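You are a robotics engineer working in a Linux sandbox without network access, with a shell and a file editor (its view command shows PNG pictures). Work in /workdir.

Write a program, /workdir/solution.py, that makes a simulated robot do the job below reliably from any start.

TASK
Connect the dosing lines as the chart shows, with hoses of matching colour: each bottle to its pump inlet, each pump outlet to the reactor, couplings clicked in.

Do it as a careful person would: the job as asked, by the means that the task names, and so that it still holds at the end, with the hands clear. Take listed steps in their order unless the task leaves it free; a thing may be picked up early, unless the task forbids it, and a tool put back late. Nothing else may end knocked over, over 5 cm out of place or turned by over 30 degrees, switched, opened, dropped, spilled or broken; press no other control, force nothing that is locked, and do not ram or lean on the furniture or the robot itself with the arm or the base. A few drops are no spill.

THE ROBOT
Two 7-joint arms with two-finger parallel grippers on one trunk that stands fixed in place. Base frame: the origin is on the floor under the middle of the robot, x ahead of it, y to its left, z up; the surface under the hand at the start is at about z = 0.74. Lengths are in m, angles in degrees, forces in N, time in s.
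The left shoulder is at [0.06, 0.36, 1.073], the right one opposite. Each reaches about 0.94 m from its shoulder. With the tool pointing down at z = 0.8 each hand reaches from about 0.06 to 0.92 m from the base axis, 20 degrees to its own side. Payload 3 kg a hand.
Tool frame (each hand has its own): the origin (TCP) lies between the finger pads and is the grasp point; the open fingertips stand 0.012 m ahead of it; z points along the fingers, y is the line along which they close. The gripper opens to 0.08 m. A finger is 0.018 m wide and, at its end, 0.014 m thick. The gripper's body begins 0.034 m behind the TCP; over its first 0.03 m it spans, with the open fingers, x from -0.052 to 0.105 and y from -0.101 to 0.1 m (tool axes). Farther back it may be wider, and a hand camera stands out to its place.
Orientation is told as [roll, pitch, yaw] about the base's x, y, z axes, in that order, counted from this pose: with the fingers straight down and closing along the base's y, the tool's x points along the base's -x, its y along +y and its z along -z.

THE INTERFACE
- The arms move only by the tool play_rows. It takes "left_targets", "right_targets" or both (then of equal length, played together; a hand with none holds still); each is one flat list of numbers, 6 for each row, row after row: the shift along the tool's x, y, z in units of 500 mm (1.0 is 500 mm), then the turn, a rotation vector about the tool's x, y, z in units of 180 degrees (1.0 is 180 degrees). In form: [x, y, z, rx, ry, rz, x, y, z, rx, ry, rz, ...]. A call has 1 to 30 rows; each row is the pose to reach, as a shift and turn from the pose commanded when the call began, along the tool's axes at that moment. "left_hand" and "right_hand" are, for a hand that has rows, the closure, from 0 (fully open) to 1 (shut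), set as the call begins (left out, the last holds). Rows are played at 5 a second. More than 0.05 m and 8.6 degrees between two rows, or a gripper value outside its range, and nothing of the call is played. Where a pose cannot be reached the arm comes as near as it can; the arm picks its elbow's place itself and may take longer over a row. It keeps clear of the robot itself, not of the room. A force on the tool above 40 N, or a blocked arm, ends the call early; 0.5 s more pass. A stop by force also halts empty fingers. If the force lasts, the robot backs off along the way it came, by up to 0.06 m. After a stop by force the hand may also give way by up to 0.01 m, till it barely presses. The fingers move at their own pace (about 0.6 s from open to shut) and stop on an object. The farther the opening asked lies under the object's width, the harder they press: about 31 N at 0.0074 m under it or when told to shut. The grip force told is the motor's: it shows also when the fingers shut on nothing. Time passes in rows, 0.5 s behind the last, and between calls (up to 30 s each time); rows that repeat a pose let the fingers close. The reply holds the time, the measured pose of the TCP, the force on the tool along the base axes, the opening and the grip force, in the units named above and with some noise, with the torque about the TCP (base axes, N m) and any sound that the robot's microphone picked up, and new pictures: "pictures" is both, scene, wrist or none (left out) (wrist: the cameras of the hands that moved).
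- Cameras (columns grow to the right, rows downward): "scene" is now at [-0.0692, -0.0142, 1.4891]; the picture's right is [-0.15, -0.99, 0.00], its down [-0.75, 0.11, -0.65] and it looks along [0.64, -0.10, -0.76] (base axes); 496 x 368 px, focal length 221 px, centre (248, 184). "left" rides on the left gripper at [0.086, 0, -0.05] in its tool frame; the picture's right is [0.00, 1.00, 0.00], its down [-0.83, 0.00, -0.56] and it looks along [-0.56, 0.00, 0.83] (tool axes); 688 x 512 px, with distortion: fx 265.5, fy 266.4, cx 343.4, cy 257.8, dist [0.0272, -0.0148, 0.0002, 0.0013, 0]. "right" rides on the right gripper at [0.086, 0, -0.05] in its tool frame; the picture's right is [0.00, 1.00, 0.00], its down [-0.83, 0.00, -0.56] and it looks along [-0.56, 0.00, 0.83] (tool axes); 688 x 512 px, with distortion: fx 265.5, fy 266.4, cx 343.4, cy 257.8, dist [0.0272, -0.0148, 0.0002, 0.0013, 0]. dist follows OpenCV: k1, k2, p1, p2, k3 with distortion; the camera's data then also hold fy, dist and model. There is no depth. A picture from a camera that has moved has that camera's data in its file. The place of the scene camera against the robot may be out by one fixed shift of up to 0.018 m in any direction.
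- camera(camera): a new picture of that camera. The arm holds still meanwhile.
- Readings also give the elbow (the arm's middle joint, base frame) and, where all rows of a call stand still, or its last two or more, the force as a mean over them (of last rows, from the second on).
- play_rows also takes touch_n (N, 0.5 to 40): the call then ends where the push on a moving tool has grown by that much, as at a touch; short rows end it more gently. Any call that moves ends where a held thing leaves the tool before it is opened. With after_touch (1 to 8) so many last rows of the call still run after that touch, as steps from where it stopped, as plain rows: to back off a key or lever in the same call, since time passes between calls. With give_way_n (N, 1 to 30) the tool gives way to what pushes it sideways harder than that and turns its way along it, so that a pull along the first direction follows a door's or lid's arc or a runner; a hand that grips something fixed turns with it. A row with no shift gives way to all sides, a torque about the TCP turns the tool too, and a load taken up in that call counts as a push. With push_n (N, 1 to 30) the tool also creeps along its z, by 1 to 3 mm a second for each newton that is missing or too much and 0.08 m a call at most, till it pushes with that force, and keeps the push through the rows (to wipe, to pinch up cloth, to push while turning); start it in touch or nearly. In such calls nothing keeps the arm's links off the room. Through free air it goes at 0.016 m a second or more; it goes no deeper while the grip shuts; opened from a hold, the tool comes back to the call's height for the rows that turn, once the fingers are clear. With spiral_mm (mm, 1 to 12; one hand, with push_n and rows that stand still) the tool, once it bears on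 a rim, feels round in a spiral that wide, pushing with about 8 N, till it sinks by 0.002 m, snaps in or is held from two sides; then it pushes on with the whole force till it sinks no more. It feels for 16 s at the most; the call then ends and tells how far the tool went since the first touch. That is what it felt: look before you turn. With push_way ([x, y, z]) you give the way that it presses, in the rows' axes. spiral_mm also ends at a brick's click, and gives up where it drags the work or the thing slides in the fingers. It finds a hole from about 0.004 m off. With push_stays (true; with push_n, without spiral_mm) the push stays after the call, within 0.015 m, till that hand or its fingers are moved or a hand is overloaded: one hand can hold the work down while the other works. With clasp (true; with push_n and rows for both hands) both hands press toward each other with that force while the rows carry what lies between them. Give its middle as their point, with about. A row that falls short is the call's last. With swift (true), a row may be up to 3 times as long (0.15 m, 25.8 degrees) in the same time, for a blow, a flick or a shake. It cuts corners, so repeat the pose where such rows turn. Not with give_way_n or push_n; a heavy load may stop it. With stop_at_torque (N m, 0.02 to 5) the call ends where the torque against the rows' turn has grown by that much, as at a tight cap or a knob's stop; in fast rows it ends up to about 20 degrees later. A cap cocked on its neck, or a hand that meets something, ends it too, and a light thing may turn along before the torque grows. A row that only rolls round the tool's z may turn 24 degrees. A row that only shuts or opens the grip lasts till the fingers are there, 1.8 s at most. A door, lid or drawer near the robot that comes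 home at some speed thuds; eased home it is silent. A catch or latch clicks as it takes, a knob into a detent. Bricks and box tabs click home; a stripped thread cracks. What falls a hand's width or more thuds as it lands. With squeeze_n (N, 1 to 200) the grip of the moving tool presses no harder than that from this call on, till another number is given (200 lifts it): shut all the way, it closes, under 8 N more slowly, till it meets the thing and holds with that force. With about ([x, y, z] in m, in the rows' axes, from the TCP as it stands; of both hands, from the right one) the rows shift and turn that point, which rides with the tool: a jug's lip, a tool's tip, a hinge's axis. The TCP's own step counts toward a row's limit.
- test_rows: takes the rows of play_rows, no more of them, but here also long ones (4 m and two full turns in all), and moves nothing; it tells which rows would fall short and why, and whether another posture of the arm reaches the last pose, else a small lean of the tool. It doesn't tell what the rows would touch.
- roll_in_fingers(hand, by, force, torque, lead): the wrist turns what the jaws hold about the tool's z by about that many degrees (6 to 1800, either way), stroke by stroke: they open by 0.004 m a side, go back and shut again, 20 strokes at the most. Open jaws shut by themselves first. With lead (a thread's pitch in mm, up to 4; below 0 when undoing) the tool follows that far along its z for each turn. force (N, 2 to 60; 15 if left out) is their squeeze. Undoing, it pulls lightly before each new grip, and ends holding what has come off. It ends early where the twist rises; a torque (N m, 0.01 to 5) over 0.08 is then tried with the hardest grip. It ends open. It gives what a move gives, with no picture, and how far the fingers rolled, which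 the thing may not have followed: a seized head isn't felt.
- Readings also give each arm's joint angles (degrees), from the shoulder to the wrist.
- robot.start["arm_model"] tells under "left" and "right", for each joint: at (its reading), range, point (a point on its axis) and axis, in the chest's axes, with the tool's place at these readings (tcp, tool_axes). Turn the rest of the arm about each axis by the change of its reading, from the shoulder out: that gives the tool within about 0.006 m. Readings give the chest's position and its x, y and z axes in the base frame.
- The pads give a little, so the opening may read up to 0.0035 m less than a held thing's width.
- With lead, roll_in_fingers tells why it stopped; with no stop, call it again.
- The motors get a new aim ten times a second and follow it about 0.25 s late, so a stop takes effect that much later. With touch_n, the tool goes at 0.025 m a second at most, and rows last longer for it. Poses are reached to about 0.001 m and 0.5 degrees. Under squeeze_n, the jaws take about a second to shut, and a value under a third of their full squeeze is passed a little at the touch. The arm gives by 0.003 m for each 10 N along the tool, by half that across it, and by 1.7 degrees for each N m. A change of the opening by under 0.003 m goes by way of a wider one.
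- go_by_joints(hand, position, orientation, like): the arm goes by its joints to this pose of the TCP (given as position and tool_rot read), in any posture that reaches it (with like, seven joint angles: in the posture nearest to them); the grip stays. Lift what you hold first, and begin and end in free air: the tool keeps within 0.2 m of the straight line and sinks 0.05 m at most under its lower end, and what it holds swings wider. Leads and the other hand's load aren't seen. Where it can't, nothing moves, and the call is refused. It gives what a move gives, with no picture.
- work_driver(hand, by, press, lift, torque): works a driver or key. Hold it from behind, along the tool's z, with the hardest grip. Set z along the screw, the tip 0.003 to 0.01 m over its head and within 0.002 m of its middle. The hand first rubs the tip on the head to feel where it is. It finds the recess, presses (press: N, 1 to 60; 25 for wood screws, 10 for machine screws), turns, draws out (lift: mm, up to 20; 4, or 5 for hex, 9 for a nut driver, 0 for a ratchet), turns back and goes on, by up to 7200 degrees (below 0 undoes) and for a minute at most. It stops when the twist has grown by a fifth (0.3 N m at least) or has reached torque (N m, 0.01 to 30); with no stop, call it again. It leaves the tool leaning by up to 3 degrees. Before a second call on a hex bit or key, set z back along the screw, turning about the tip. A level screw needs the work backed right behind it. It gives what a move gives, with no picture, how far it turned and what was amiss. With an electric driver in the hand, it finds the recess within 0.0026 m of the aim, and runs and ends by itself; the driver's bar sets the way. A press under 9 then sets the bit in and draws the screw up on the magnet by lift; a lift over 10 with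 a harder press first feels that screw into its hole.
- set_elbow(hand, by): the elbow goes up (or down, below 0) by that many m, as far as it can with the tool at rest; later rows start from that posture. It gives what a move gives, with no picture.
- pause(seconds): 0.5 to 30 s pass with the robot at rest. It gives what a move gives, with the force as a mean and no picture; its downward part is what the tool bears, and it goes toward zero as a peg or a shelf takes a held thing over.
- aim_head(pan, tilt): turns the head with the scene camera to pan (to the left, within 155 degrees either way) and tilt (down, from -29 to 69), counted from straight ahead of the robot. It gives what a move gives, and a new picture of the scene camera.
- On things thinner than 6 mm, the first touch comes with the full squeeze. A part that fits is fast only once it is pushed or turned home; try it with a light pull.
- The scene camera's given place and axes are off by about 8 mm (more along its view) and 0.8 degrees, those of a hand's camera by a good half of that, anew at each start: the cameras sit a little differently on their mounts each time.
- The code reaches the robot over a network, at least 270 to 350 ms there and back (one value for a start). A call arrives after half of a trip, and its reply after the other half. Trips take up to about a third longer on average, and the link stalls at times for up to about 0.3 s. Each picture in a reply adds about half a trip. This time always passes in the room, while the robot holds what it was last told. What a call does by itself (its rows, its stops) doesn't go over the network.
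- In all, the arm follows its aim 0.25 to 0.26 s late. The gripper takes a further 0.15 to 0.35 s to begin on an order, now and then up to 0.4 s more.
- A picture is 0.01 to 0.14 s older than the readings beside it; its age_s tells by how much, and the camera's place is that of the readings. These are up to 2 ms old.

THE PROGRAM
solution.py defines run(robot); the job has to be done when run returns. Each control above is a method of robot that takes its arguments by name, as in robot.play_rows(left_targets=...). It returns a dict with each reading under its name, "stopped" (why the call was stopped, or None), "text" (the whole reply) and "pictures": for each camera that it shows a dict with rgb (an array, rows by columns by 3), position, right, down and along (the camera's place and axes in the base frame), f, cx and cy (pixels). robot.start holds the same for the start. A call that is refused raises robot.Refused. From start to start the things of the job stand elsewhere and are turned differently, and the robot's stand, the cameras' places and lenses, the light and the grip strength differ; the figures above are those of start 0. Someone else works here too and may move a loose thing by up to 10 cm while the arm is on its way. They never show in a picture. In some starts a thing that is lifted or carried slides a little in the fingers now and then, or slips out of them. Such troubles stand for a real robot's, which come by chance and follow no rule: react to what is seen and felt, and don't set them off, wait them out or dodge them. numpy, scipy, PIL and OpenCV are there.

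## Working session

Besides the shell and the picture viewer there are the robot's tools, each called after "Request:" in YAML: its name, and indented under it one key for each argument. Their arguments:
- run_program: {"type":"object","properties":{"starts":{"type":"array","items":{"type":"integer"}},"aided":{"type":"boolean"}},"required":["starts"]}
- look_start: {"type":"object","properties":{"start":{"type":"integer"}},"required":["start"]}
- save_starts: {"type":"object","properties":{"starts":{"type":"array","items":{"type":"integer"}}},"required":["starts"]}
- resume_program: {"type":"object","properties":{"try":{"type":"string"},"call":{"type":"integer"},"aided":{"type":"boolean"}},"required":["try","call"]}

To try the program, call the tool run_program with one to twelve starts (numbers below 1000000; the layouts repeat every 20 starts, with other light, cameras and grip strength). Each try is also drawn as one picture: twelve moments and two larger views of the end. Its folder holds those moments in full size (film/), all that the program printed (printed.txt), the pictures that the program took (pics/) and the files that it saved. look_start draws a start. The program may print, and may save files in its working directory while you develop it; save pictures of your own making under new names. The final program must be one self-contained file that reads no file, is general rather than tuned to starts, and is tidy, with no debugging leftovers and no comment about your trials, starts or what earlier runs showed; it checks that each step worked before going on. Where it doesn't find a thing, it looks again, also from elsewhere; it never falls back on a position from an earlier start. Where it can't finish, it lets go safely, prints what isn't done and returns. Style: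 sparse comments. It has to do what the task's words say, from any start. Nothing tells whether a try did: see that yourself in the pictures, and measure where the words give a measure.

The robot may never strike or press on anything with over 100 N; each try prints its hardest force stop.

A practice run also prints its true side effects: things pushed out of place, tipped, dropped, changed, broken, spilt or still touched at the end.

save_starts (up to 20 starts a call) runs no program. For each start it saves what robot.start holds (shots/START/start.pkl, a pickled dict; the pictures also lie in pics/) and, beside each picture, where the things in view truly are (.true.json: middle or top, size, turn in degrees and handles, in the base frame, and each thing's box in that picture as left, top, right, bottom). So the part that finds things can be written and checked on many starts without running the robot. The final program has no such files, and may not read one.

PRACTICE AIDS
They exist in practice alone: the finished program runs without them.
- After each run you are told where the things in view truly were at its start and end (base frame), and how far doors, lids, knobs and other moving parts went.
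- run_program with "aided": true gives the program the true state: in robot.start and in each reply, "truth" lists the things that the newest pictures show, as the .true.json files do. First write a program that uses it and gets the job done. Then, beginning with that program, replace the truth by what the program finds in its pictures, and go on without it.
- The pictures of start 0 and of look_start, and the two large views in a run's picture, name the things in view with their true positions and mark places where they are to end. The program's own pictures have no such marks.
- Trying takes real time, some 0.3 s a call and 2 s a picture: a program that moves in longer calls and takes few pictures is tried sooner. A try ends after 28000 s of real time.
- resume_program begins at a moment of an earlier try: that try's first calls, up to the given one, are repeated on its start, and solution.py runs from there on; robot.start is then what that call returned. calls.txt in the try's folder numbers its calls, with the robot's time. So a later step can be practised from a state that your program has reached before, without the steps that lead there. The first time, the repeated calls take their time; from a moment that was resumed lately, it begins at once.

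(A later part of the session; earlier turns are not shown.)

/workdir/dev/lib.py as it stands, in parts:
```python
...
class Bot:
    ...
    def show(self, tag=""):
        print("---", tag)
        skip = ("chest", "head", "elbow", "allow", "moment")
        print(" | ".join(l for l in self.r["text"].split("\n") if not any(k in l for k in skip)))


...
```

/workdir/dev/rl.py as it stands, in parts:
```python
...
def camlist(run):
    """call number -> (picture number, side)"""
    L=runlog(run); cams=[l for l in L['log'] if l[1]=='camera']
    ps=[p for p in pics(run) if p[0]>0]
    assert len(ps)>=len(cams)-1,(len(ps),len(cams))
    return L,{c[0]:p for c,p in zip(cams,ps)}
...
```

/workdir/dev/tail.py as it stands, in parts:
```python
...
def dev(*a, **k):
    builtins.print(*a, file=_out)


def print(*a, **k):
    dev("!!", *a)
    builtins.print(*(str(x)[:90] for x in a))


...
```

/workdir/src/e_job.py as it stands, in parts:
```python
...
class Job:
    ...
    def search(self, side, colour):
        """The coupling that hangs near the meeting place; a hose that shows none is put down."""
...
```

```bash
cd /workdir; for s in 0 1 2 3 4 5 7 10 15 16 17 18; do echo "== $s"; grep -E "^(PLAN|LINE|FAULT|!!|    pick)" runs/022_start$s/dev.txt | cut -c1-170 | uniq -c -w 20 | awk '{$1=$1};1' | awk 'BEGIN{p=""} {k=substr($0,1,16); if ($0 ~ /no hose found/) {n++; if(n>1) next} ; if ($0 ~ /pick #.*None/) {m++; if (m>3) next}; if ($0 ~ /LINE/) {n=0;m=0}; print}' | grep -vE "^1 pick.*\('" | cut -c1-150; done | head -330
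```

```text
== 0
1 PLAN 0 {0: 'lift', 2: 'shown', 4: 'lift'}
1 LINE blue line on the left of the pump {'right': 155, 'left': 95} wall 03:48:50
1 FAULT lift right
1 !! a held thing left the tool
1 LINE blue line on the right of the pump {'left': 160, 'right': 95} wall 03:52:58
1 LINE yellow line on the left of the pump {'right': 145, 'left': 95} wall 03:56:50
1 FAULT shown right
1 !! a held thing left the tool
1 LINE yellow line on the right of the pump {'left': 165, 'right': 55} wall 04:01:07
1 pick #217 [([0.476, -0.027], 69), ([0.487, -0.396], 78), ([0.475, -0.018], 78)] None
1 pick #221 [([0.485, -0.409], 78), ([0.476, -0.029], 78), ([0.485, -0.396], 78), ([0.475, -0.018], 78)] None
1 pick #225 [] None
1 !! no hose found that can be gripped
1 LINE red line on the left of the pump {'right': 140, 'left': 95} wall 04:04:22
1 FAULT lift right
1 !! a held thing left the tool
1 LINE red line on the right of the pump {'left': 165, 'right': 95} wall 04:08:34
== 1
1 PLAN 1 {1: 'carry_outer', 3: 'carry_inner', 5: 'carry_outer'}
1 LINE blue line on the right of the pump {'left': 160, 'right': 95} wall 03:49:40
1 pick #25 [([0.353, -0.22], 39), ([0.355, -0.035], 39), ([0.389, 0.096], 77), ([0.379, 0.47], 77), ([0.362, -0.402], 76), ([0.353, -0.032], 76), ([0.
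1 !! the hose no longer lies where it was seen
1 LINE blue line on the left of the pump {'right': 160, 'left': 95} wall 03:53:55
1 FAULT carry_outer left
1 !! a held thing left the tool
1 !! no coupling hangs where it should
3 !! no click
1 !! the coupling does not click in
5 !! the hanging coupling is not seen
1 LINE yellow line on the right of the pump {'left': 140, 'right': 55} wall 04:09:13
1 LINE yellow line on the left of the pump {'right': 165, 'left': 95} wall 04:12:08
1 FAULT carry_inner right
1 !! a held thing left the tool
1 LINE red line on the right of the pump {'left': 140, 'right': 95} wall 04:16:20
1 LINE red line on the left of the pump {'right': 165, 'left': 95} wall 04:19:40
1 FAULT carry_outer left
1 !! a held thing left the tool
3 !! no click
1 !! the coupling does not click in
3 !! no click
1 !! the coupling does not click in
2 !! the hanging coupling is not seen
1 !! the coupling has slid in the left hand
1 !! stopped in row 7 (right hand): the held thing left the tool; the commanded pose is now the measured one
1 pick #666 [] None
1 pick #670 [] None
1 pick #674 [] None
1 !! no hose found that can be gripped
== 2
1 PLAN 2 {0: 'after_inner', 2: 'raised', 4: 'after_inner'}
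1 LINE blue line on the left of the pump {'right': 155, 'left': 95} wall 03:48:50
1 FAULT after_inner left
1 !! the left hand has lost its coupling
1 LINE blue line on the right of the pump {'left': 160, 'right': 95} wall 03:55:47
1 !! the hose no longer lies where it was seen
1 LINE yellow line on the left of the pump {'right': 145, 'left': 95} wall 03:59:55
1 FAULT raised right
1 !! a held thing left the tool
1 LINE yellow line on the right of the pump {'left': 165, 'right': 55} wall 04:04:57
1 pick #262 [([0.411, -0.043], 31)] None
1 pick #266 [([0.41, -0.042], 29)] None
1 pick #270 [] None
1 !! no hose found that can be gripped
1 LINE red line on the left of the pump {'right': 140, 'left': 95} wall 04:07:43
1 FAULT after_inner left
1 !! the left hand has lost its coupling
2 !! no click
1 !! the coupling has slid in the left hand
3 !! no click
1 !! the coupling does not click in
3 !! no click
1 !! the coupling does not click in
1 !! the hanging coupling is not seen
3 !! no click
1 !! the coupling does not click in
2 !! the hanging coupling is not seen
1 LINE red line on the right of the pump {'left': 145, 'right': 95} wall 04:43:59
3 !! the fingers missed the coupling
1 !! no coupling hangs where it should
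4 !! the hanging coupling is not seen
== 3
1 PLAN 11 {1: 'raised', 3: 'after_inner', 5: 'raised'}
1 LINE blue line on the right of the pump {'left': 160, 'right': 95} wall 03:49:42
1 LINE blue line on the left of the pump {'right': 160, 'left': 95} wall 03:53:29
1 FAULT raised right
1 !! a held thing left the tool
1 pick #107 [] None
1 pick #111 [] None
1 pick #115 [] None
1 !! no hose found that can be gripped
1 LINE yellow line on the right of the pump {'left': 140, 'right': 55} wall 03:57:34
1 LINE yellow line on the left of the pump {'right': 165, 'left': 95} wall 04:01:41
1 FAULT after_inner left
1 !! the left hand has lost its coupling
1 !! the left hand fell short
1 !! the right hand fell short
1 !! no coupling hangs where it should
5 !! the hanging coupling is not seen
1 LINE red line on the right of the pump {'left': 140, 'right': 95} wall 04:12:40
1 !! the fingers missed the tube
1 LINE red line on the left of the pump {'right': 140, 'left': 95} wall 04:16:16
1 !! the fingers missed the tube
1 !! the fingers missed the tube
1 !! the fingers missed the tube
1 !! the fingers missed the tube
1 !! the fingers missed the tube
1 !! the fingers missed the tube
1 !! the fingers missed the tube
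1 !! stopped in row 10 (right hand): the force on the tool passed its limit at 40 N (the readings are from after the stop); the commanded pose is now 
== 4
1 PLAN 4 {0: 'carry_inner', 2: 'carry_outer', 4: 'carry_inner'}
1 LINE blue line on the left of the pump {'right': 160, 'left': 95} wall 03:49:14
1 FAULT carry_inner right
1 !! a held thing left the tool
1 !! the hanging coupling is not seen
1 LINE blue line on the right of the pump {'left': 160, 'right': 95} wall 03:55:09
1 LINE yellow line on the left of the pump {'right': 145, 'left': 95} wall 03:59:02
1 FAULT carry_outer left
1 !! a held thing left the tool
1 LINE yellow line on the right of the pump {'left': 165, 'right': 55} wall 04:04:37
1 LINE red line on the left of the pump {'right': 140, 'left': 95} wall 04:08:42
1 FAULT carry_inner right
1 !! a held thing left the tool
1 LINE red line on the right of the pump {'left': 145, 'right': 95} wall 04:12:47
== 5
1 PLAN 5 {1: 'raised', 3: 'after_inner', 5: 'raised'}
1 LINE blue line on the left of the pump {'right': 155, 'left': 95} wall 03:49:41
1 LINE blue line on the right of the pump {'left': 160, 'right': 95} wall 03:53:34
1 FAULT raised right
1 !! a held thing left the tool
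1 pick #106 [([0.334, -0.011], 31)] None
1 pick #110 [([0.334, -0.011], 30)] None
1 pick #114 [] None
1 !! no hose found that can be gripped
1 LINE yellow line on the left of the pump {'right': 140, 'left': 95} wall 03:57:47
1 LINE yellow line on the right of the pump {'left': 165, 'right': 95} wall 04:02:09
1 FAULT after_inner right
1 !! the right hand has lost its coupling
1 LINE red line on the left of the pump {'right': 140, 'left': 95} wall 04:09:03
1 LINE red line on the right of the pump {'left': 165, 'right': 95} wall 04:12:02
1 FAULT raised left
1 !! a held thing left the tool
1 pick #424 [] None
1 pick #428 [] None
1 pick #432 [] None
1 !! no hose found that can be gripped
== 7
1 PLAN 7 {1: 'carry_outer', 3: 'carry_inner', 5: 'carry_outer'}
1 LINE blue line on the left of the pump {'right': 155, 'left': 95} wall 03:49:11
1 LINE blue line on the right of the pump {'left': 160, 'right': 95} wall 03:52:47
1 FAULT carry_outer right
1 !! a held thing left the tool
1 !! stopped in row 5 (left hand): the held thing left the tool; the commanded pose is now the measured one
1 !! no coupling hangs where it should
1 !! no click
1 !! the coupling has slid in the right hand
5 !! the hanging coupling is not seen
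1 LINE yellow line on the left of the pump {'right': 140, 'left': 95} wall 04:06:10
1 LINE yellow line on the right of the pump {'left': 165, 'right': 95} wall 04:09:34
1 !! the left hand fell short
1 !! the left hand fell short
1 !! the left hand fell short
1 !! the left hand fell short
1 !! the left hand fell short
1 !! the left hand fell short
2 !! the left hand fell short
2 !! the left hand fell short
1 LINE red line on the left of the pump {'right': 140, 'left': 95} wall 04:12:17
1 LINE red line on the right of the pump {'left': 165, 'right': 95} wall 04:15:14
1 FAULT carry_outer right
1 !! a held thing left the tool
== 10
1 PLAN 10 {0: 'carry_inner', 2: 'carry_outer', 4: 'carry_inner'}
1 LINE blue line on the left of the pump {'right': 160, 'left': 95} wall 03:48:50
1 FAULT carry_inner right
1 !! a held thing left the tool
1 LINE blue line on the right of the pump {'left': 160, 'right': 85} wall 03:54:05
1 !! the hose no longer lies where it was seen
1 LINE yellow line on the left of the pump {'right': 145, 'left': 95} wall 03:58:45
1 FAULT carry_outer left
1 !! a held thing left the tool
1 LINE yellow line on the right of the pump {'left': 155, 'right': 55} wall 04:03:39
1 LINE red line on the left of the pump {'right': 135, 'left': 95} wall 04:07:40
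1 pick #291 [([0.313, -0.094], 77), ([0.295, 0.28], 77), ([0.397, -0.174], 37), ([0.299, 0.1], 39), ([0.31, -0.085], 39), ([0.403, -0.54], 77), ([0.39
1 FAULT carry_inner right
1 !! a held thing left the tool
1 LINE red line on the right of the pump {'left': 160, 'right': 95} wall 04:13:35
== 15
1 PLAN 15 {1: 'shown', 3: 'lift', 5: 'shown'}
1 LINE blue line on the left of the pump {'right': 155, 'left': 95} wall 03:49:13
1 LINE blue line on the right of the pump {'left': 160, 'right': 95} wall 03:53:28
1 FAULT shown left
1 !! a held thing left the tool
1 LINE yellow line on the left of the pump {'right': 145, 'left': 95} wall 03:57:45
1 pick #148 [([0.353, -0.075], 37), ([0.4, 0.388], 77), ([0.385, 0.013], 77), ([0.349, -0.441], 78), ([0.352, -0.063], 78), ([0.392, 0.181], 34), ([0.
1 LINE yellow line on the right of the pump {'left': 165, 'right': 55} wall 04:01:16
1 FAULT lift left
1 !! a held thing left the tool
1 LINE red line on the left of the pump {'right': 145, 'left': 95} wall 04:05:27
1 LINE red line on the right of the pump {'left': 165, 'right': 95} wall 04:09:06
1 FAULT shown right
1 !! a held thing left the tool
== 16
1 PLAN 16 {0: 'carry_inner', 2: 'carry_outer', 4: 'carry_inner'}
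1 LINE blue line on the left of the pump {'right': 155, 'left': 95} wall 03:49:43
1 FAULT carry_inner right
1 !! a held thing left the tool
1 LINE blue line on the right of the pump {'left': 160, 'right': 95} wall 03:55:15
1 LINE yellow line on the left of the pump {'right': 145, 'left': 95} wall 03:58:58
1 pick #155 [([0.35, -0.328], 46), ([0.349, -0.108], 46), ([0.401, 0.351], 78), ([0.379, -0.026], 78), ([0.344, -0.098], 77), ([0.346, -0.473], 77), (
1 FAULT carry_outer left
1 !! a held thing left the tool
1 LINE yellow line on the right of the pump {'left': 160, 'right': 55} wall 04:03:35
1 LINE red line on the left of the pump {'right': 145, 'left': 95} wall 04:07:07
1 FAULT carry_inner right
1 !! a held thing left the tool
1 LINE red line on the right of the pump {'left': 160, 'right': 95} wall 04:11:20
== 17
1 PLAN 17 {1: 'raised', 3: 'after_inner', 5: 'raised'}
1 LINE blue line on the left of the pump {'right': 155, 'left': 95} wall 03:48:49
1 LINE blue line on the right of the pump {'left': 160, 'right': 95} wall 03:53:09
1 FAULT raised right
1 !! a held thing left the tool
1 pick #107 [] None
1 pick #111 [([0.441, -0.044], 31)] None
1 pick #115 [] None
1 !! no hose found that can be gripped
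1 LINE yellow line on the left of the pump {'right': 140, 'left': 95} wall 03:57:24
1 LINE yellow line on the right of the pump {'left': 165, 'right': 95} wall 04:01:10
1 FAULT after_inner right
1 !! the right hand has lost its coupling
1 !! no coupling hangs where it should
1 !! the hanging coupling is not seen
3 !! no click
1 !! the coupling does not click in
3 !! no click
1 !! the coupling does not click in
2 !! the hanging coupling is not seen
1 !! no coupling hangs where it should
1 LINE red line on the left of the pump {'right': 140, 'left': 95} wall 04:23:15
1 LINE red line on the right of the pump {'left': 160, 'right': 95} wall 04:27:06
1 FAULT raised right
1 !! a held thing left the tool
1 pick #573 [([0.47, -0.316], 76), ([0.46, 0.021], 76), ([0.472, -0.307], 45)] None
1 pick #577 [([0.475, -0.321], 76), ([0.461, 0.019], 76), ([0.473, -0.312], 76), ([0.459, 0.027], 76)] None
1 pick #581 [([0.46, 0.021], 32)] None
1 !! no hose found that can be gripped
== 18
1 PLAN 18 {0: 'lift', 2: 'shown', 4: 'lift'}
1 LINE blue line on the right of the pump {'left': 155, 'right': 95} wall 03:49:13
1 FAULT lift left
1 !! a held thing left the tool
1 LINE blue line on the left of the pump {'right': 160, 'left': 95} wall 03:53:21
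1 LINE yellow line on the right of the pump {'left': 145, 'right': 55} wall 03:57:45
1 FAULT shown left
1 !! a held thing left the tool
1 !! no click
1 LINE yellow line on the left of the pump {'right': 165, 'left': 95} wall 04:04:24
1 LINE red line on the right of the pump {'left': 145, 'right': 95} wall 04:08:11
1 FAULT lift right
1 !! a held thing left the tool
1 LINE red line on the left of the pump {'right': 165, 'left': 95} wall 04:11:42
```

View /workdir/runs/022_start1/film.png

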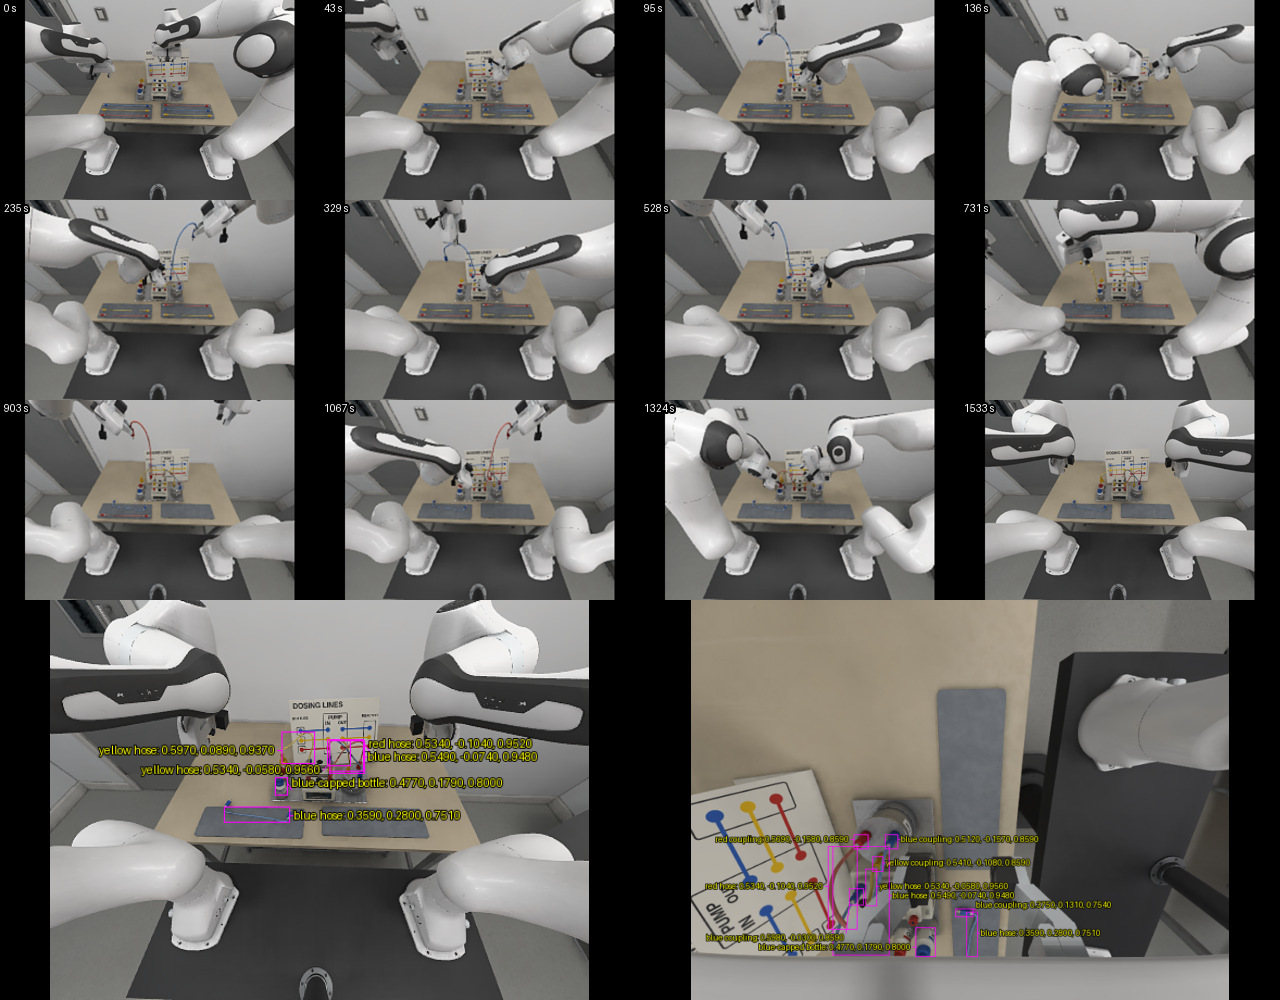

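```bash
cd /workdir && awk '/FAULT carry_outer/{c++} c==1' runs/022_start1/dev.txt | head -90 | cut -c1-230; cat dev/mont.py; ls runs/022_start1/pics | head -5; ls runs/022_start1/pics | wc -l
```

```text
FAULT carry_outer left
  #128 252.9 carry/_drop l [0.474 0.227 1.008] q[  48  -21  -42  151   42   43 -108] F[ 0 -1 -1] g0.0322   
  #129 254.9 carry/_drop l [0.474 0.227 1.008] q[  48  -21  -42  151   42   43 -108] F[1 0 0] g0.0044   
  #130 258.6 back_out l [0.402 0.269 1.078] q[ 29 -45 -29 162  26  51 -90] F[0 0 0] g0.0044 r [0.405 0.101 1.024] q[ 77   0 -24 134  70  22 -93] F[ 0  1 -1] g0.0151   
  #131 260.6 work/let_go r [0.405 0.101 1.024] q[ 77   0 -24 134  71  22 -93] F[0 0 0] g0.0480   
  #132 262.2 work/let_go r [0.404 0.004 1.074] q[ 70 -20 -25 148  48  25 -81] F[0 1 1] g0.0480   
!! a held thing left the tool
    posture [ 41. -55. -12. 166.  31.  39. -64.] 8
  #133 263.5 rise r [0.404 0.003 1.11 ] q[ 66 -23 -22 146  41  28 -74] F[1 0 0] g0.0480   
  #134 265.4 go~ r [ 0.349 -0.141  1.135] q[ 42 -55 -13 166  30  38 -63] F[0 1 0] g0.0480   
  #135 267.6 hand_over/search r [ 0.373 -0.056  1.075] q[ 61 -33 -18 161  45  17 -71] F[ 0  0 -1] g0.0480   
  #138 270.9 hand_over/search r [ 0.347 -0.14   1.134] q[ 42 -55 -13 166  30  38 -63] F[0 0 0] g0.0480   
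  #141 274.5 hand_over/search r [ 0.348 -0.14   1.215] q[ 40 -56 -11 156  27  49 -56] F[1 0 2] g0.0480   
  #144 277.9 go~ r [ 0.45 -0.4   1.15] q[ 15 -32 -17 137  -9  74 -88] F[ 0  0 -2] g0.0480   
  #145 279.7 rise l [0.402 0.27  1.199] q[ 27 -49 -24 148  24  66 -79] F[0 0 0] g0.0044   
  #146 283.7 put_down l [0.4   0.193 1.006] q[  43  -34  -27  166   45   32 -100] F[0 0 1] g0.0044   
  #147 287.5 put_down l [0.399 0.395 0.8  ] q[  43   26  -60  153   80   65 -167] F[0 0 1] g0.0044   
  #148 289.6 search/put_down l [0.399 0.395 0.8  ] q[  43   25  -60  153   80   65 -167] F[-1  0  0] g0.0322   
  #149 291.6 search/put_down r [ 0.45 -0.4   1.15] q[ 15 -32 -17 137  -9  74 -88] F[0 1 0] g0.0319   
  #150 295.0 rise l [0.401 0.394 1.13 ] q[ 17 -45 -36 149  18  71 -97] F[0 0 0] g0.0322   
!! no coupling hangs where it should
  #151 297.1 go~ l [0.38  0.315 1.13 ] q[ 16 -41   0 147 -15  78 -70] F[-1  0  0] g0.0322   
  #152 298.7 go~ r [ 0.38  -0.285  1.13 ] q[ 18 -39   2 146 -13  79 -67] F[0 1 0] g0.0319   
    pick #154 [([0.429, 0.078], 75), ([0.388, 0.43], 75), ([0.428, 0.077], 35)] ('left', array([0.397 , 0.3005, 0.757 ]), 0.1, 0, 18, array([ 20., -32.,   5., 143.,   3.,  69., -54.]))
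  #155 301.3 go~ r [ 0.45 -0.35  1.15] q[ 17 -31 -13 137  -7  74 -82] F[0 0 0] g0.0319   
  #156 302.7 go~ l [0.403 0.197 1.117] q[ 21 -32   4 143   2  69 -53] F[ 1 -1  0] g0.0322   
  #157 305.9 pick/grip_tube l [0.388 0.336 0.876] q[ 12 -13 -10 169  -4  24 -71] F[0 0 0] g0.0283   
  #159 309.4 pick/grip_tube l [0.397 0.303 0.763] q[ 12  16   0 163  10   1 -74] F[ 1  1 -1] g0.0283   
  #160 312.0 pick/grip_tube l [0.397 0.303 0.758] q[ 12  18   1 163  10   0 -74] F[2 1 0] g0.0283  TOUCH 
  #161 313.0 pick/grip_tube l [0.397 0.302 0.759] q[ 12  17   0 163  10   0 -74] F[0 0 0] g0.0283   
  #162 317.0 pick/grip_tube l [0.397 0.302 0.759] q[ 12  17   0 163  10   0 -74] F[-1  0  0] g0.0047   
  #163 322.1 pick/grip_tube l [0.405 0.126 1.258] q[ 33 -25   1 116   0  88 -61] F[0 0 0] g0.0047   
    posture [ 41. -55. -12. 166.  31.  39. -64.] 8
  #164 324.0 go~ r [ 0.349 -0.142  1.135] q[ 41 -55 -13 166  31  38 -64] F[0 0 0] g0.0319   
  #165 326.2 hand_over/search r [ 0.371 -0.054  1.072] q[ 61 -33 -17 161  46  17 -72] F[0 0 0] g0.0476   
    sight #166 [0.4014 0.0474 1.0514] tilt 12.3 err [-0.9 -6.4 -2.8] true tilt 32 q 0.78
  #167 329.2 work/hand_over r [0.382 0.002 1.075] q[ 72 -22 -17 156  52   0 -78] F[0 0 0] g0.0476   
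    sight #168 [0.4023 0.0502 1.0518] tilt 14.0 err [-0.1 -3.7 -2.3] true tilt 32 q 0.73
  #169 331.8 work/hand_over r [0.394 0.042 1.076] q[ 91 -16 -31 148  61  -5 -87] F[0 0 0] g0.0476   
    sight #170 [0.4023 0.0505 1.0517] tilt 15.2 err [-0.2 -3.6 -2.5] true tilt 32 q 0.67
  #171 334.6 work/hand_over r [0.394 0.042 1.076] q[ 91 -16 -31 148  61  -5 -87] F[ 0 -1  0] g0.0151   
    held #172 right s 0.0258 out 0.0078 slant 41.0 err [-0.7 -3.4 -2.3] true tilt 32 q [0.47] seen 0.0081 40.8
  #173 337.4 hand_over/let_go l [0.405 0.125 1.258] q[ 33 -25   1 116   0  88 -61] F[0 0 0] g0.0482   
  #174 339.1 hand_over/let_go l [0.406 0.225 1.31 ] q[ 29 -30  -6 113  -3  97 -71] F[ 0  0 -1] g0.0482   
  #175 340.9 rise r [0.394 0.043 1.202] q[ 50 -26   1 143  30  17 -54] F[1 0 1] g0.0151   
  #176 343.4 work/hand_over r [ 0.402 -0.14   1.309] q[ 43 -43 -16 133  23  63 -58] F[ 0  1 -1] g0.0151   
    posture [ 37. -54.  -8. 165.  36.  41. -67.] 8
  #177 345.9 go~ l [0.349 0.141 1.134] q[ 37 -54  -8 165  37  41 -67] F[ 0  0 -1] g0.0482   
  #178 348.1 hand_over/search l [0.371 0.053 1.075] q[ 54 -32  -9 160  53  20 -77] F[0 1 1] g0.0482   
    sight #179 [ 0.4396 -0.0956  1.0417] tilt 17.7 err [ 0.3 -0.9 -0.6] true tilt 20 q 0.96
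  #180 352.4 work/hand_over l [0.372 0.056 1.074] q[ 54 -32 -10 160  54  20 -78] F[ 0  0 -1] g0.0482 r [ 0.361 -0.093  1.317] q[ 44 -44  -9 134  25  61 -51] F[ 1 -1  0] g0.0151   
    sight #181 [ 0.4094 -0.0555  1.0481] tilt 18.1 err [ 0.1  0.3 -1.2] true tilt 18 q 0.98
  #182 355.4 work/hand_over l [ 0.405 -0.005  1.071] q[ 60 -17 -19 146  65  34 -78] F[-1  0  0] g0.0482   
    sight #183 [ 0.4026 -0.0485  1.0472] tilt 18.8 err [ 0.4  0.2 -1.1] true tilt 19 q 0.98
  #184 358.0 work/hand_over l [ 0.408 -0.038  1.069] q[ 62 -12 -18 141  68  34 -77] F[0 1 0] g0.0482   
    sight #185 [ 0.4037 -0.0518  1.0472] tilt 19.3 err [ 1.5 -2.8 -1.1] true tilt 19 q 0.83
  #186 360.0 work/hand_over l [ 0.408 -0.04   1.07 ] q[ 63 -12 -18 141  74  32 -82] F[ 0  0 -1] g0.0482   
  #187 362.2 work/hand_over l [ 0.408 -0.041  1.07 ] q[ 63 -12 -18 141  74  33 -82] F[1 0 0] g0.0155   
    held #188 left s 0.0245 out 0.0063 slant 44.8 err [ 0.2 -1.5 -0.8] true tilt 19 q [0.61] seen 0.0051 45.1
  #189 367.7 work/carry l [0.423 0.265 1.055] q[ 34 -39 -34 161  32  46 -97] F[0 0 0] g0.0155 r [0.421 0.101 0.933] q[  63   13   -7  129   96   14 -110] F[1 0 0] g0.0151   
    held #190 left s 0.0244 out 0.0067 slant 43.8 err [ 0.9 -1.9 -0.2] true tilt 2 q [0.55] seen 0.0072 43.2
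    held #191 right s 0.0256 out 0.0081 slant 40.8 err [-0.7 -3.6 -1.8] true tilt 23 q [0.48] seen 0.0083 40.7
  #192 371.7 work/carry l [0.473 0.226 1.008] q[  50  -21  -43  152   44   43 -111] F[0 0 1] g0.0155 r [0.557 0.043 0.925] q[ 66  32 -17 104 127 -16 -98] F[0 1 1] g0.0151   
  #193 373.0 plug r [0.572 0.049 0.923] q[  58   34   -9   99  127  -19 -101] F[-1  1 -1] g0.0151   
    held #194 right s 0.0272 out 0.0174 slant 39.2 err [ 6.3  2.1 -2.9] true tilt 23 q [0.56] seen 0.0174 39.2
  #195 375.6 push_in r [0.581 0.055 0.899] q[  55   38   -6   96  127  -20 -102] F[-2 -1  0] g0.0151   
  #196 393.7 push_in/press r [0.574 0.053 0.882] q[ 61  40 -11  98 122 -19 -89] F[0 0 7] g0.0151   [[-0.0068, -0.0007, -0.0043]]
  #197 403.9 push_in/press r [0.562 0.052 0.858] q[ 85  49 -37 103 124  -9 -72] F[0 0 1] g0.0148  SANK [[-0.0123, -0.0017, -0.0244]]
  #198 407.4 push_in r [0.562 0.052 0.9  ] q[ 78  41 -28 104 119 -16 -75] F[0 0 0] g0.0148   
!! no click
  #199 408.8 plug r [0.562 0.046 0.925] q[ 52  32  -1 102 120 -22 -96] F[-1  1 -1] g0.0148   
    held #200 right s 0.0272 out 0.0174 slant 39.2 err [ -1.4  -0.6 -17.4] true tilt 86 q [0.12 0.12 0.1  0.14] seen 0.0159 35.4
  #201 411.9 push_in r [0.582 0.053 0.899] q[ 50  37   1  97 119 -21 -96] F[ 0  0 -1] g0.0148   
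  #202 418.8 push_in/press r [0.58  0.056 0.862] q[ 54  42  -3  96 117 -20 -88] F[-3  1  5] g0.0148  stopped in row 5 (right hand): the force on the tool passed its limit at 40 N (the readings are from after the stop); the command
  #203 435.8 push_in/press r [0.58  0.056 0.862] q[ 50  42   2  96 110 -24 -83] F[-2  1  6] g0.0148   [[0.0007, 0.0009, 0.0]]
  #204 439.1 push_in r [0.582 0.056 0.898] q[ 43  39  10  95 114 -28 -92] F[1 0 0] g0.0148   
!! no click
  #205 440.5 plug r [0.562 0.046 0.926] q[ 46  32   7 104 110 -25 -89] F[ 0 -1  0] g0.0148   
    held #206 right s 0.0272 out 0.0174 slant 39.2 err [ -2.2  -1.2 -19.1] true tilt 94 q [0.15 0.17 0.1  0.16] seen 0.0150 37.2
  #207 443.4 push_in r [0.582 0.055 0.9  ] q[ 45  37   7  99 108 -24 -88] F[ 0 -1  0] g0.0148   
  #208 456.1 push_in/press r [0.567 0.047 0.86 ] q[ 63  39 -11 110  89 -16 -55] F[ 1 -2  7] g0.0148   [[-0.0103, -0.005, -0.0027]]
  #209 473.1 push_in/press r [0.567 0.049 0.86 ] q[ 58  39  -6 108  91 -20 -58] F[0 1 8] g0.0148   [[-0.0004, 0.0018, -0.0002]]
  #210 476.3 push_in r [0.567 0.047 0.896] q[ 51  35   2 104 106 -23 -79] F[1 0 0] g0.0148   
!! no click
  #211 480.1 back_out l [0.402 0.266 1.075] q[ 29 -45 -30 162  28  50 -92] F[-1  0 -1] g0.0156 r [0.402 0.093 1.026] q[ 70  -2 -17 136  61  22 -85] F[ 0 -1  0] g0.0148   
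  #212 482.1 work/let_go r [0.402 0.093 1.026] q[ 70  -2 -17 136  61  22 -85] F[-1  0  0] g0.0474   
  #213 483.9 work/let_go r [ 0.404 -0.007  1.078] q[ 63 -21 -20 148  42  28 -76] F[-1  0  0] g0.0474   
!! the coupling does not click in
  #214 485.8 rise l [0.402 0.266 1.2  ] q[ 27 -50 -24 149  25  65 -79] F[0 0 0] g0.0156   
  #215 487.8 work/hand_over l [0.399 0.136 1.31 ] q[ 34 -42 -10 134  31  64 -63] F[ 0  0 -1] g0.0156   
import sys
from PIL import Image, ImageDraw
# usage: mont.py out cols scale file[:x0,y0,x1,y1] ...
out,cols,sc=sys.argv[1],int(sys.argv[2]),float(sys.argv[3])
ims=[]
for f in sys.argv[4:]:
    n,_,c=f.partition(':')
    im=Image.open(n).convert('RGB')
    if c: im=im.crop(tuple(map(int,c.split(','))))
    im=im.resize((int(im.width*sc),int(im.height*sc)),Image.BICUBIC)
    ImageDraw.Draw(im).text((3,3),n.split('/')[-1],fill=(255,0,255))
    ims.append(im)
w=max(i.width for i in ims);h=max(i.height for i in ims)
W=Image.new('RGB',(w*cols,h*((len(ims)+cols-1)//cols)))
for k,i in enumerate(ims): W.paste(i,((k%cols)*w,(k//cols)*h))
W.save(out)
000_left.json
000_left.png
000_right.json
000_right.png
000_scene.json
414
```

```bash
cd /workdir && cat > dev/t40.py <<'E'
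import re,glob
for f in sorted(glob.glob('runs/02[12]_*/dev.txt')):
    last={}
    out=[]
    for l in open(f):
        m=re.match(r'\s+held #(\d+) (\w+) s ([\d.]+) out ([-\d.]+) slant ([\d.]+) err \[(.*?)\] true tilt (\S+)',l)
        if re.search('let_go|leave|FAULT',l):
            for s in ('left','right'):
                if re.search(r' %s \['%s[0],l) or s in l: last.pop(s,None)
        if m:
            n,s,a,b,c=m.group(1),m.group(2),float(m.group(3)),float(m.group(4)),float(m.group(5))
            if s in last and (abs(a-last[s][0])>0.002 or abs(c-last[s][2])>4): out.append((n,s,last[s],(a,b,c),m.group(7)))
            last[s]=(a,b,c)
    print(f,out)
E
python3 dev/t40.py; grep -l "left the tool; the comm" runs/*/dev.txt runs/*/printed.txt
```

```text
runs/021_start1/dev.txt []
runs/021_start14/dev.txt []
runs/021_start23/dev.txt []
runs/021_start24/dev.txt []
runs/021_start27/dev.txt []
runs/021_start31/dev.txt []
runs/021_start33/dev.txt [('184', 'left', (0.026, 0.0081, 43.8), (0.0237, 0.0081, 43.8), '6'), ('295', 'right', (0.0262, 0.0082, 43.9), (0.0229, 0.0082, 43.9), '0'), ('300', 'right', (0.0229, 0.0082, 43.9), (0.0206, 0.0117, 43.7), '0')]
runs/021_start35/dev.txt []
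runs/021_start36/dev.txt []
runs/021_start37/dev.txt []
runs/021_start38/dev.txt []
runs/021_start39/dev.txt [('131', 'left', (0.0267, 0.0084, 43.9), (0.024, 0.011, 41.6), '7')]
runs/022_start0/dev.txt []
runs/022_start1/dev.txt [('593', 'left', (0.0253, 0.0093, 37.8), (0.0172, 0.0157, 38.9), '67'), ('657', 'left', (0.0249, 0.0059, 43.4), (0.0256, 0.0049, 26.1), '37')]
runs/022_start10/dev.txt []
runs/022_start15/dev.txt []
runs/022_start16/dev.txt []
runs/022_start17/dev.txt [('384', 'left', (0.0246, 0.0127, 38.2), (0.0213, 0.0128, 37.5), '13')]
runs/022_start18/dev.txt [('206', 'left', (0.0276, 0.0095, 42.8), (0.0254, 0.0102, 43.3), '7')]
runs/022_start2/dev.txt [('447', 'left', (0.0253, 0.0037, 41.8), (0.0223, 0.0099, 43.5), '90')]
runs/022_start3/dev.txt []
runs/022_start4/dev.txt []
runs/022_start5/dev.txt []
runs/022_start7/dev.txt []
runs/022_start1/dev.txt
runs/022_start7/dev.txt
runs/018_start7/printed.txt
runs/022_start1/printed.txt
runs/022_start7/printed.txt
```

```bash
cd /workdir && awk '/FAULT after_inner/{c++} c==2' runs/022_start2/dev.txt | head -64 | cut -c1-200
```

```text
FAULT after_inner left
  #405 729.5 plug/_drop l [0.545 0.16  0.924] q[ 122  -25 -106  139   41   25 -110] F[1 0 1] g0.0323   
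  #406 731.7 plug/_drop l [0.545 0.16  0.924] q[ 122  -25 -106  139   41   25 -110] F[0 0 0] g0.0001   
  #407 733.8 work/leave l [0.545 0.16  0.924] q[ 122  -25 -106  139   41   25 -110] F[0 0 0] g0.0321   
  #408 735.0 leave l [0.542 0.19  0.928] q[ 116  -23 -104  140   42   29 -113] F[1 1 0] g0.0321   
  #409 737.5 leave l [0.537 0.274 1.141] q[  65  -46  -63  146   48   36 -117] F[ 0  0 -1] g0.0321   
!! the left hand has lost its coupling
  #410 739.9 go~ l [0.45  0.366 1.15 ] q[ 16 -32 -14 137  -8  74 -84] F[0 0 0] g0.0321   
    posture [ 43. -55. -14. 166.  28.  38. -62.] 7
  #411 743.5 go~ r [ 0.349 -0.142  1.135] q[ 43 -55 -15 166  28  38 -62] F[0 0 0] g0.0321   
  #412 748.8 work/unplug r [ 0.453 -0.025  0.926] q[ 102   13  -56  135  152    7 -140] F[0 0 0] g0.0321   
  #413 751.6 work/unplug r [0.491 0.007 0.876] q[  90   28  -44  126  145   12 -126] F[-1  0  1] g0.0321   
  #414 753.8 work/unplug r [0.491 0.007 0.876] q[  90   28  -43  126  145   12 -126] F[ 0  0 -1] g0.0155   
  #415 756.8 work/unplug r [0.492 0.006 0.906] q[  90   23  -43  126  141    8 -125] F[1 0 0] g0.0155 pop  
  #416 760.3 back_out r [0.409 0.053 1.025] q[ 88  -7 -38 141  69  21 -97] F[-1  0  0] g0.0155   
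  #417 762.3 rise r [0.411 0.052 1.2  ] q[ 73 -22 -25 134  29  34 -58] F[ 1  1 -1] g0.0155   
  #418 764.7 work/hand_over r [ 0.398 -0.138  1.308] q[ 56 -47 -24 135  14  59 -50] F[1 0 0] g0.0155   
    posture [ 41. -55. -13. 166.  31.  39. -64.] 8
  #419 766.6 go~ l [0.348 0.141 1.134] q[ 41 -55 -12 166  31  39 -63] F[0 0 0] g0.0321   
  #420 769.0 hand_over/search l [0.372 0.055 1.074] q[ 61 -33 -17 161  46  17 -72] F[ 0 -1  0] g0.0480   
    sight #421 [ 0.3949 -0.057   1.0534] tilt 11.8 err [106.1 -92.5 305.3] true tilt 90 q 0.73
  #422 771.9 work/hand_over l [ 0.387 -0.01   1.078] q[ 70 -22 -24 149  57  24 -73] F[1 0 0] g0.0480   
    sight #423 [ 0.3948 -0.0559  1.0508] tilt 14.0 err [106.1 -91.2 302.6] true tilt 90 q 0.66
  #424 774.6 work/hand_over l [ 0.398 -0.045  1.075] q[ 74 -15 -26 143  66  25 -77] F[ 0  1 -1] g0.0480   
    sight #425 [ 0.3955 -0.0608  1.0491] tilt 18.5 err [106.9 -95.6 300.7] true tilt 90 q 0.60
  #426 776.8 work/hand_over l [ 0.4   -0.048  1.07 ] q[ 76 -14 -29 142  79  27 -87] F[0 0 0] g0.0480   
  #427 779.0 work/hand_over l [ 0.4   -0.049  1.07 ] q[ 76 -14 -28 142  79  27 -87] F[0 0 0] g0.0154   
    held #428 left s 0.0264 out 0.0094 slant 43.9 err [107.9 -97.8 298.3] true tilt 90 q [0.51] seen 0.0105 43.7
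  #429 784.2 work/carry l [0.429 0.222 1.056] q[ 43 -38 -35 160  32  39 -91] F[0 0 1] g0.0154 r [0.431 0.055 0.934] q[ 106   15  -57  136  106   28 -117] F[0 1 0] g0.0154   
    held #430 left s 0.0252 out 0.0037 slant 42.2 err [ 126.4 -177.6  282.4] true tilt 90 q [0.52] seen 0.0037 42.2
    held #431 right s 0.0248 out 0.0082 slant 43.3 err [142.8  27.5 161.1] true tilt 90 q [0.63] seen 0.0082 43.2
  #432 787.7 work/carry l [0.544 0.174 1.009] q[  66   -4  -54  137   55   46 -113] F[ 0  0 -1] g0.0154 r [ 0.464 -0.018  0.922] q[ 110   21  -62  135  138   10 -119] F[0 0 0] g0.0154   
  #433 788.9 plug r [ 0.476 -0.006  0.921] q[ 106   23  -58  132  134   10 -114] F[0 0 0] g0.0154   
    held #434 right s 0.0246 out 0.0086 slant 42.7 err [193.  -36.1 148.3] true tilt 90 q [0.65] seen 0.0090 42.4
  #435 791.6 push_in r [0.491 0.006 0.898] q[ 101   30  -54  129  134   14 -111] F[-1  0  0] g0.0154   
  #436 795.8 push_in/press r [0.491 0.006 0.876] q[ 101   34  -54  129  139   17 -113] F[-1  0  2] g0.0154 snap SANK [[0.0001, -0.0002, -0.0088]]
  #437 797.8 plug/leave r [0.491 0.006 0.876] q[ 101   34  -54  129  139   17 -113] F[0 0 0] g0.0323   
  #438 799.7 leave r [ 0.453 -0.026  0.927] q[ 114   18  -66  137  139    9 -121] F[-1  0  0] g0.0323   
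  #439 803.1 leave r [ 0.424 -0.098  1.138] q[  87  -53  -51  150  136    4 -115] F[0 1 0] g0.0323   
  #440 804.9 plug l [0.546 0.156 0.923] q[  63   13  -50  135   76   51 -128] F[0 0 0] g0.0154   
    held #441 left s 0.0253 out 0.0037 slant 41.8 err [256.1 115.7 149.3] true tilt 90 q [0.58] seen 0.0039 41.6
  #442 807.7 push_in l [0.547 0.135 0.899] q[  62   18  -46  133   82   51 -131] F[ 0  0 -1] g0.0154   
  #443 821.9 push_in/press l [0.545 0.142 0.875] q[  57   22  -43  133   86   56 -137] F[0 0 3] g0.0143  SANK [[-0.0027, 0.008, -0.0054]]
  #444 839.4 push_in/press l [0.544 0.142 0.875] q[  53   20  -38  133   87   53 -137] F[1 2 9] g0.0143   [[-0.0005, -0.0006, -0.0001]]
  #445 842.0 push_in l [0.544 0.141 0.895] q[  54   17  -39  134   83   52 -134] F[-1  0 -1] g0.0143   
!! no click
  #446 843.5 plug l [0.545 0.155 0.923] q[  55   11  -41  135   73   49 -127] F[-1  0  0] g0.0143   
    held #447 left s 0.0223 out 0.0099 slant 43.5 err [256.  110.1 152.7] true tilt 90 q [0.43 0.47 0.31 0.39] seen 0.0093 44.8
  #448 846.4 push_in l [0.547 0.141 0.895] q[  54   17  -38  134   82   50 -133] F[0 0 0] g0.0143   
  #449 864.7 push_in/press l [0.55  0.13  0.868] q[  49   22  -34  131   86   53 -137] F[0 0 2] g0.0143  SANK [[0.0029, -0.0108, -0.0071]]
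  #450 881.9 push_in/press l [0.55  0.13  0.868] q[  46   21  -30  131   85   52 -137] F[ 0 -3  8] g0.0143   [[0.0001, 0.0002, 0.0]]
  #451 884.8 push_in l [0.549 0.131 0.892] q[  47   17  -31  132   82   51 -134] F[0 0 0] g0.0143   
!! no click
  #452 886.3 plug l [0.546 0.161 0.921] q[  46   10  -33  136   75   49 -130] F[ 1  0 -1] g0.0143   
    held #453 left s 0.0259 out -0.0003 slant -7.8 err [256.9 110.1 154. ] true tilt 90 q [0.44 0.67 0.3  0.36] seen -0.0003 -7.8
  #454 889.2 work/leave l [0.546 0.161 0.92 ] q[  46   10  -33  136   75   49 -130] F[1 0 0] g0.0317   
  #455 891.6 leave l [0.542 0.181 0.928] q[ 67  11 -45 131   1  45 -64] F[ 0 -1  0] g0.0317   
  #456 894.0 leave l [0.537 0.265 1.136] q[ 56 -32 -47 138   2  47 -64] F[ 0 -1  0] g0.0317   
!! the coupling has slid in the left hand
  #457 896.2 go~ l [0.45  0.366 1.15 ] q[ 16 -32 -14 137  -7  74 -84] F[0 0 0] g0.0317   
    posture [ 43. -55. -14. 166.  28.  38. -62.] 7
  #458 899.7 go~ r [ 0.348 -0.141  1.134] q[ 43 -55 -15 166  28  38 -62] F[0 0 0] g0.0323   
  #459 905.0 work/unplug r [ 0.453 -0.026  0.926] q[ 102   14  -56  135  152    7 -139] F[0 0 0] g0.0323   
  #460 907.8 work/unplug r [0.49  0.006 0.876] q[  90   28  -44  127  145   13 -126] F[0 0 0] g0.0323   
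```

```bash
cd /workdir && cat dev/rl.py; cat dev/load.py; sed -n 1,5p runs/022_start2/calls.txt | cut -c1-200; ls runs/022_start2/pics | sed -n 200,230p; ls runs/022_start2/film
```

```text
exec(open('/workdir/dev/load.py').read())
def runlog(run): return pickle.load(open('/workdir/runs/%s/log.pkl'%run,'rb'))
def camlist(run):
    """call number -> (picture number, side)"""
    L=runlog(run); cams=[l for l in L['log'] if l[1]=='camera']
    ps=[p for p in pics(run) if p[0]>0]
    assert len(ps)>=len(cams)-1,(len(ps),len(cams))
    return L,{c[0]:p for c,p in zip(cams,ps)}
_g={}
def bview(e,wb=True):
    key=e['run'],e['side']
    if key not in _g: _g[key]=white_balance(pic(e['run'],0,e['side']))
    return View(pic(e['run'],e['k'],e['side']),e['fix'],_g[key] if wb else np.ones(3,np.float32))
import glob,pickle,time,json
for f in sorted(glob.glob('/workdir/src/*.py')): exec(compile(open(f).read(),f,'exec'))
np.set_printoptions(linewidth=220,suppress=True,precision=3)
L_,C_,lay=pickle.load(open('/workdir/dev/layouts.pkl','rb'))
class Fake:
    Refused=Exception
    def __init__(s,n): s.start=pickle.load(open('/workdir/shots/%d/start.pkl'%n,'rb'))
    def test_rows(s,**k): return {'text':'ok'}
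def fakejob(n):
    j=Job(Fake(n)); x=lay[n][0]
    cols='red red red red yellow yellow blue blue yellow yellow blue blue'.split()
    j.rig=Rig([(c,np.array([x[0],x[1],0.8533])+turn(Z,x[2])@(p*[1,1,0])) for c,p in zip(cols,L_)])
    return j
from PIL import Image
def pic(run,n,side):
    f=glob.glob('/workdir/runs/%s/pics/%03d_%s.png'%(run,n,side))[0]
    d=json.load(open(f[:-4]+'.json')); d['rgb']=np.array(Image.open(f).convert('RGB')); return d
def pics(run):
    return sorted((int(f.split('/')[-1][:3]),f.split('_')[-1][:-4]) for f in glob.glob('/workdir/runs/%s/pics/*.png'%run))
1 1.2 s play_rows
2 5.0 s go_by_joints
3 8.6 s play_rows
4 8.9 s camera
5 12.8 s play_rows
357_left.png
358_right.json
358_right.png
361_left.json
361_left.png
362_right.json
362_right.png
365_left.json
365_left.png
366_right.json
366_right.png
370_left.json
370_left.png
371_right.json
371_right.png
374_left.json
374_left.png
375_right.json
375_right.png
378_left.json
378_left.png
379_right.json
379_right.png
382_left.json
382_left.png
383_right.json
383_right.png
386_left.json
386_left.png
387_right.json
387_right.png
00_0s.png
01_57s.png
02_96s.png
03_166s.png
04_268s.png
05_416s.png
06_573s.png
07_789s.png
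08_998s.png
09_1251s.png
10_1475s.png
11_1778s.png
```

```bash
cd /workdir && ls runs/022_start2/pics | grep -E "^4[2-5].*png" | tr '\n' ' '; P=runs/022_start2/pics; python3 dev/mont.py dev/a.png 3 0.75 $P/421_left.png $P/423_left.png $P/425_left.png $P/428_left.png $P/441_left.png $P/453_left.png
```

```text
421_left.png 423_left.png 425_left.png 432_right.png 434_right.png 436_right.png 439_right.png 442_left.png 443_right.png 446_right.png Traceback (most recent call last):
  File "/workdir/dev/mont.py", line 8, in <module>
    im=Image.open(n).convert('RGB')
       ~~~~~~~~~~^^^
    fp = builtins.open(filename, "rb")
FileNotFoundError: [Errno 2] No such file or directory: 'runs/022_start2/pics/428_left.png'
```

View /workdir/dev/a.png

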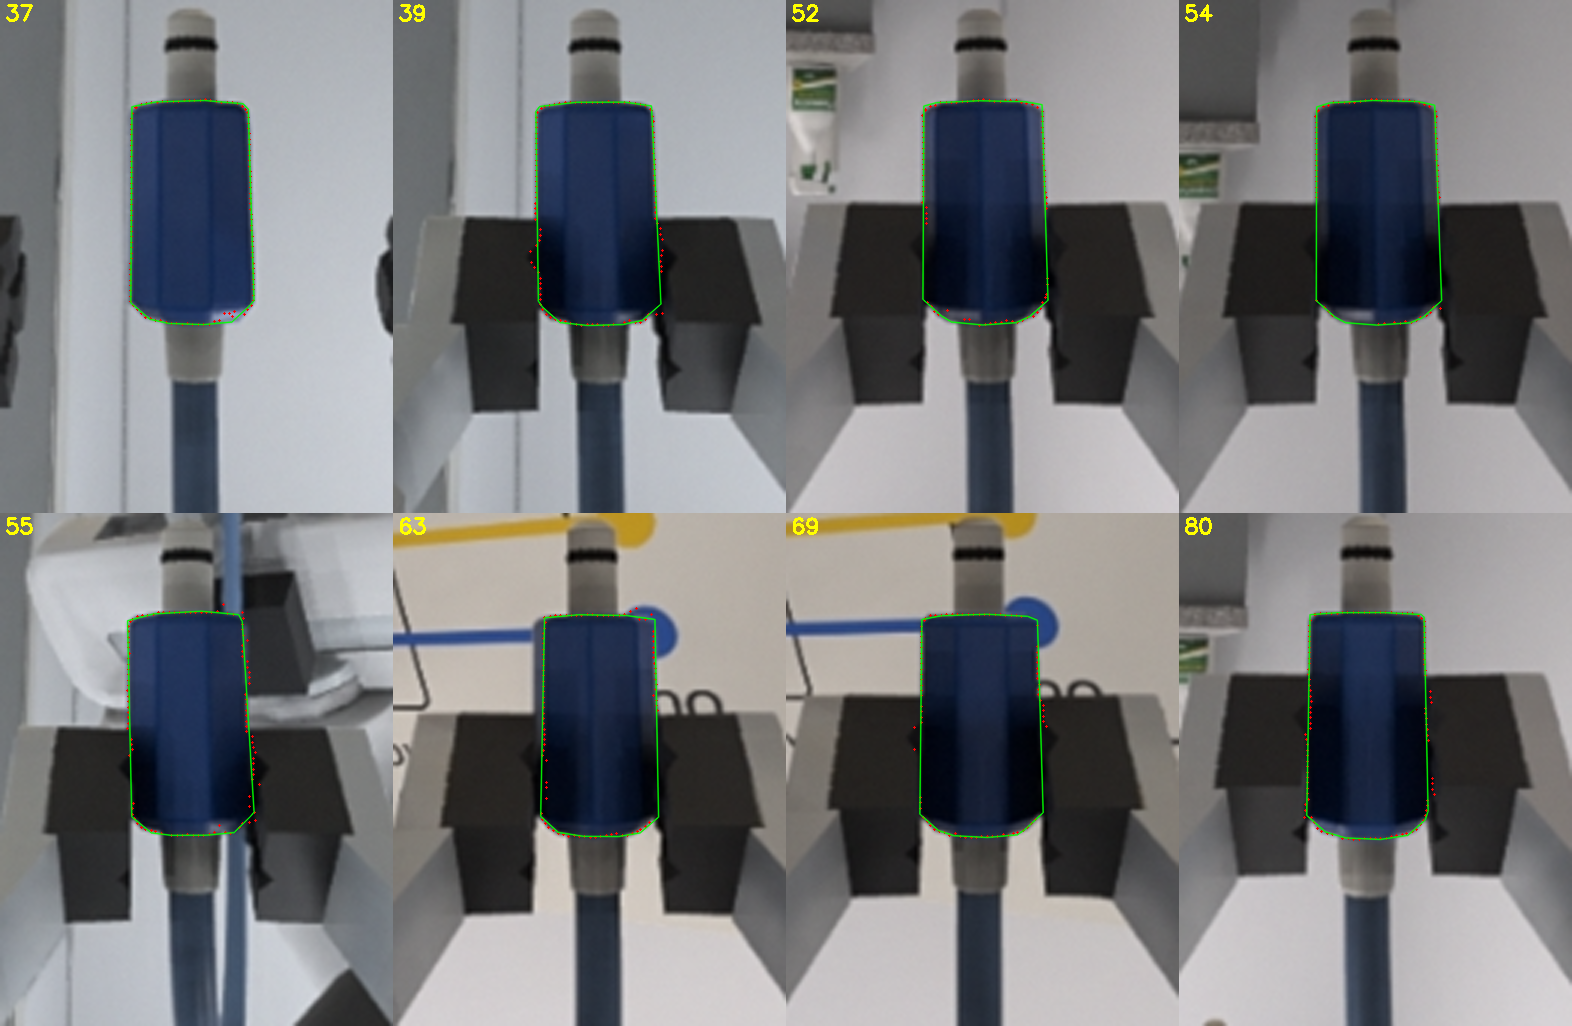

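```bash
cd /workdir && cat > dev/show.py <<'E'
import sys,subprocess
exec(open('/workdir/dev/rl.py').read())
# usage: show.py cols scale run:n,n,n ...
fs=[]
for a in sys.argv[3:]:
    run,ns=a.split(':'); L,cam=camlist(run)
    for n in ns.split(','):
        k,side=cam[int(n)]; fs.append('/workdir/runs/%s/pics/%03d_%s.png'%(run,k,side))
subprocess.run(['python3','/workdir/dev/mont.py','/workdir/dev/a.png',sys.argv[1],sys.argv[2]]+fs)
E
python3 dev/show.py 3 0.75 022_start2:421,423,425,428,441,453
```

```text
(no output)
```

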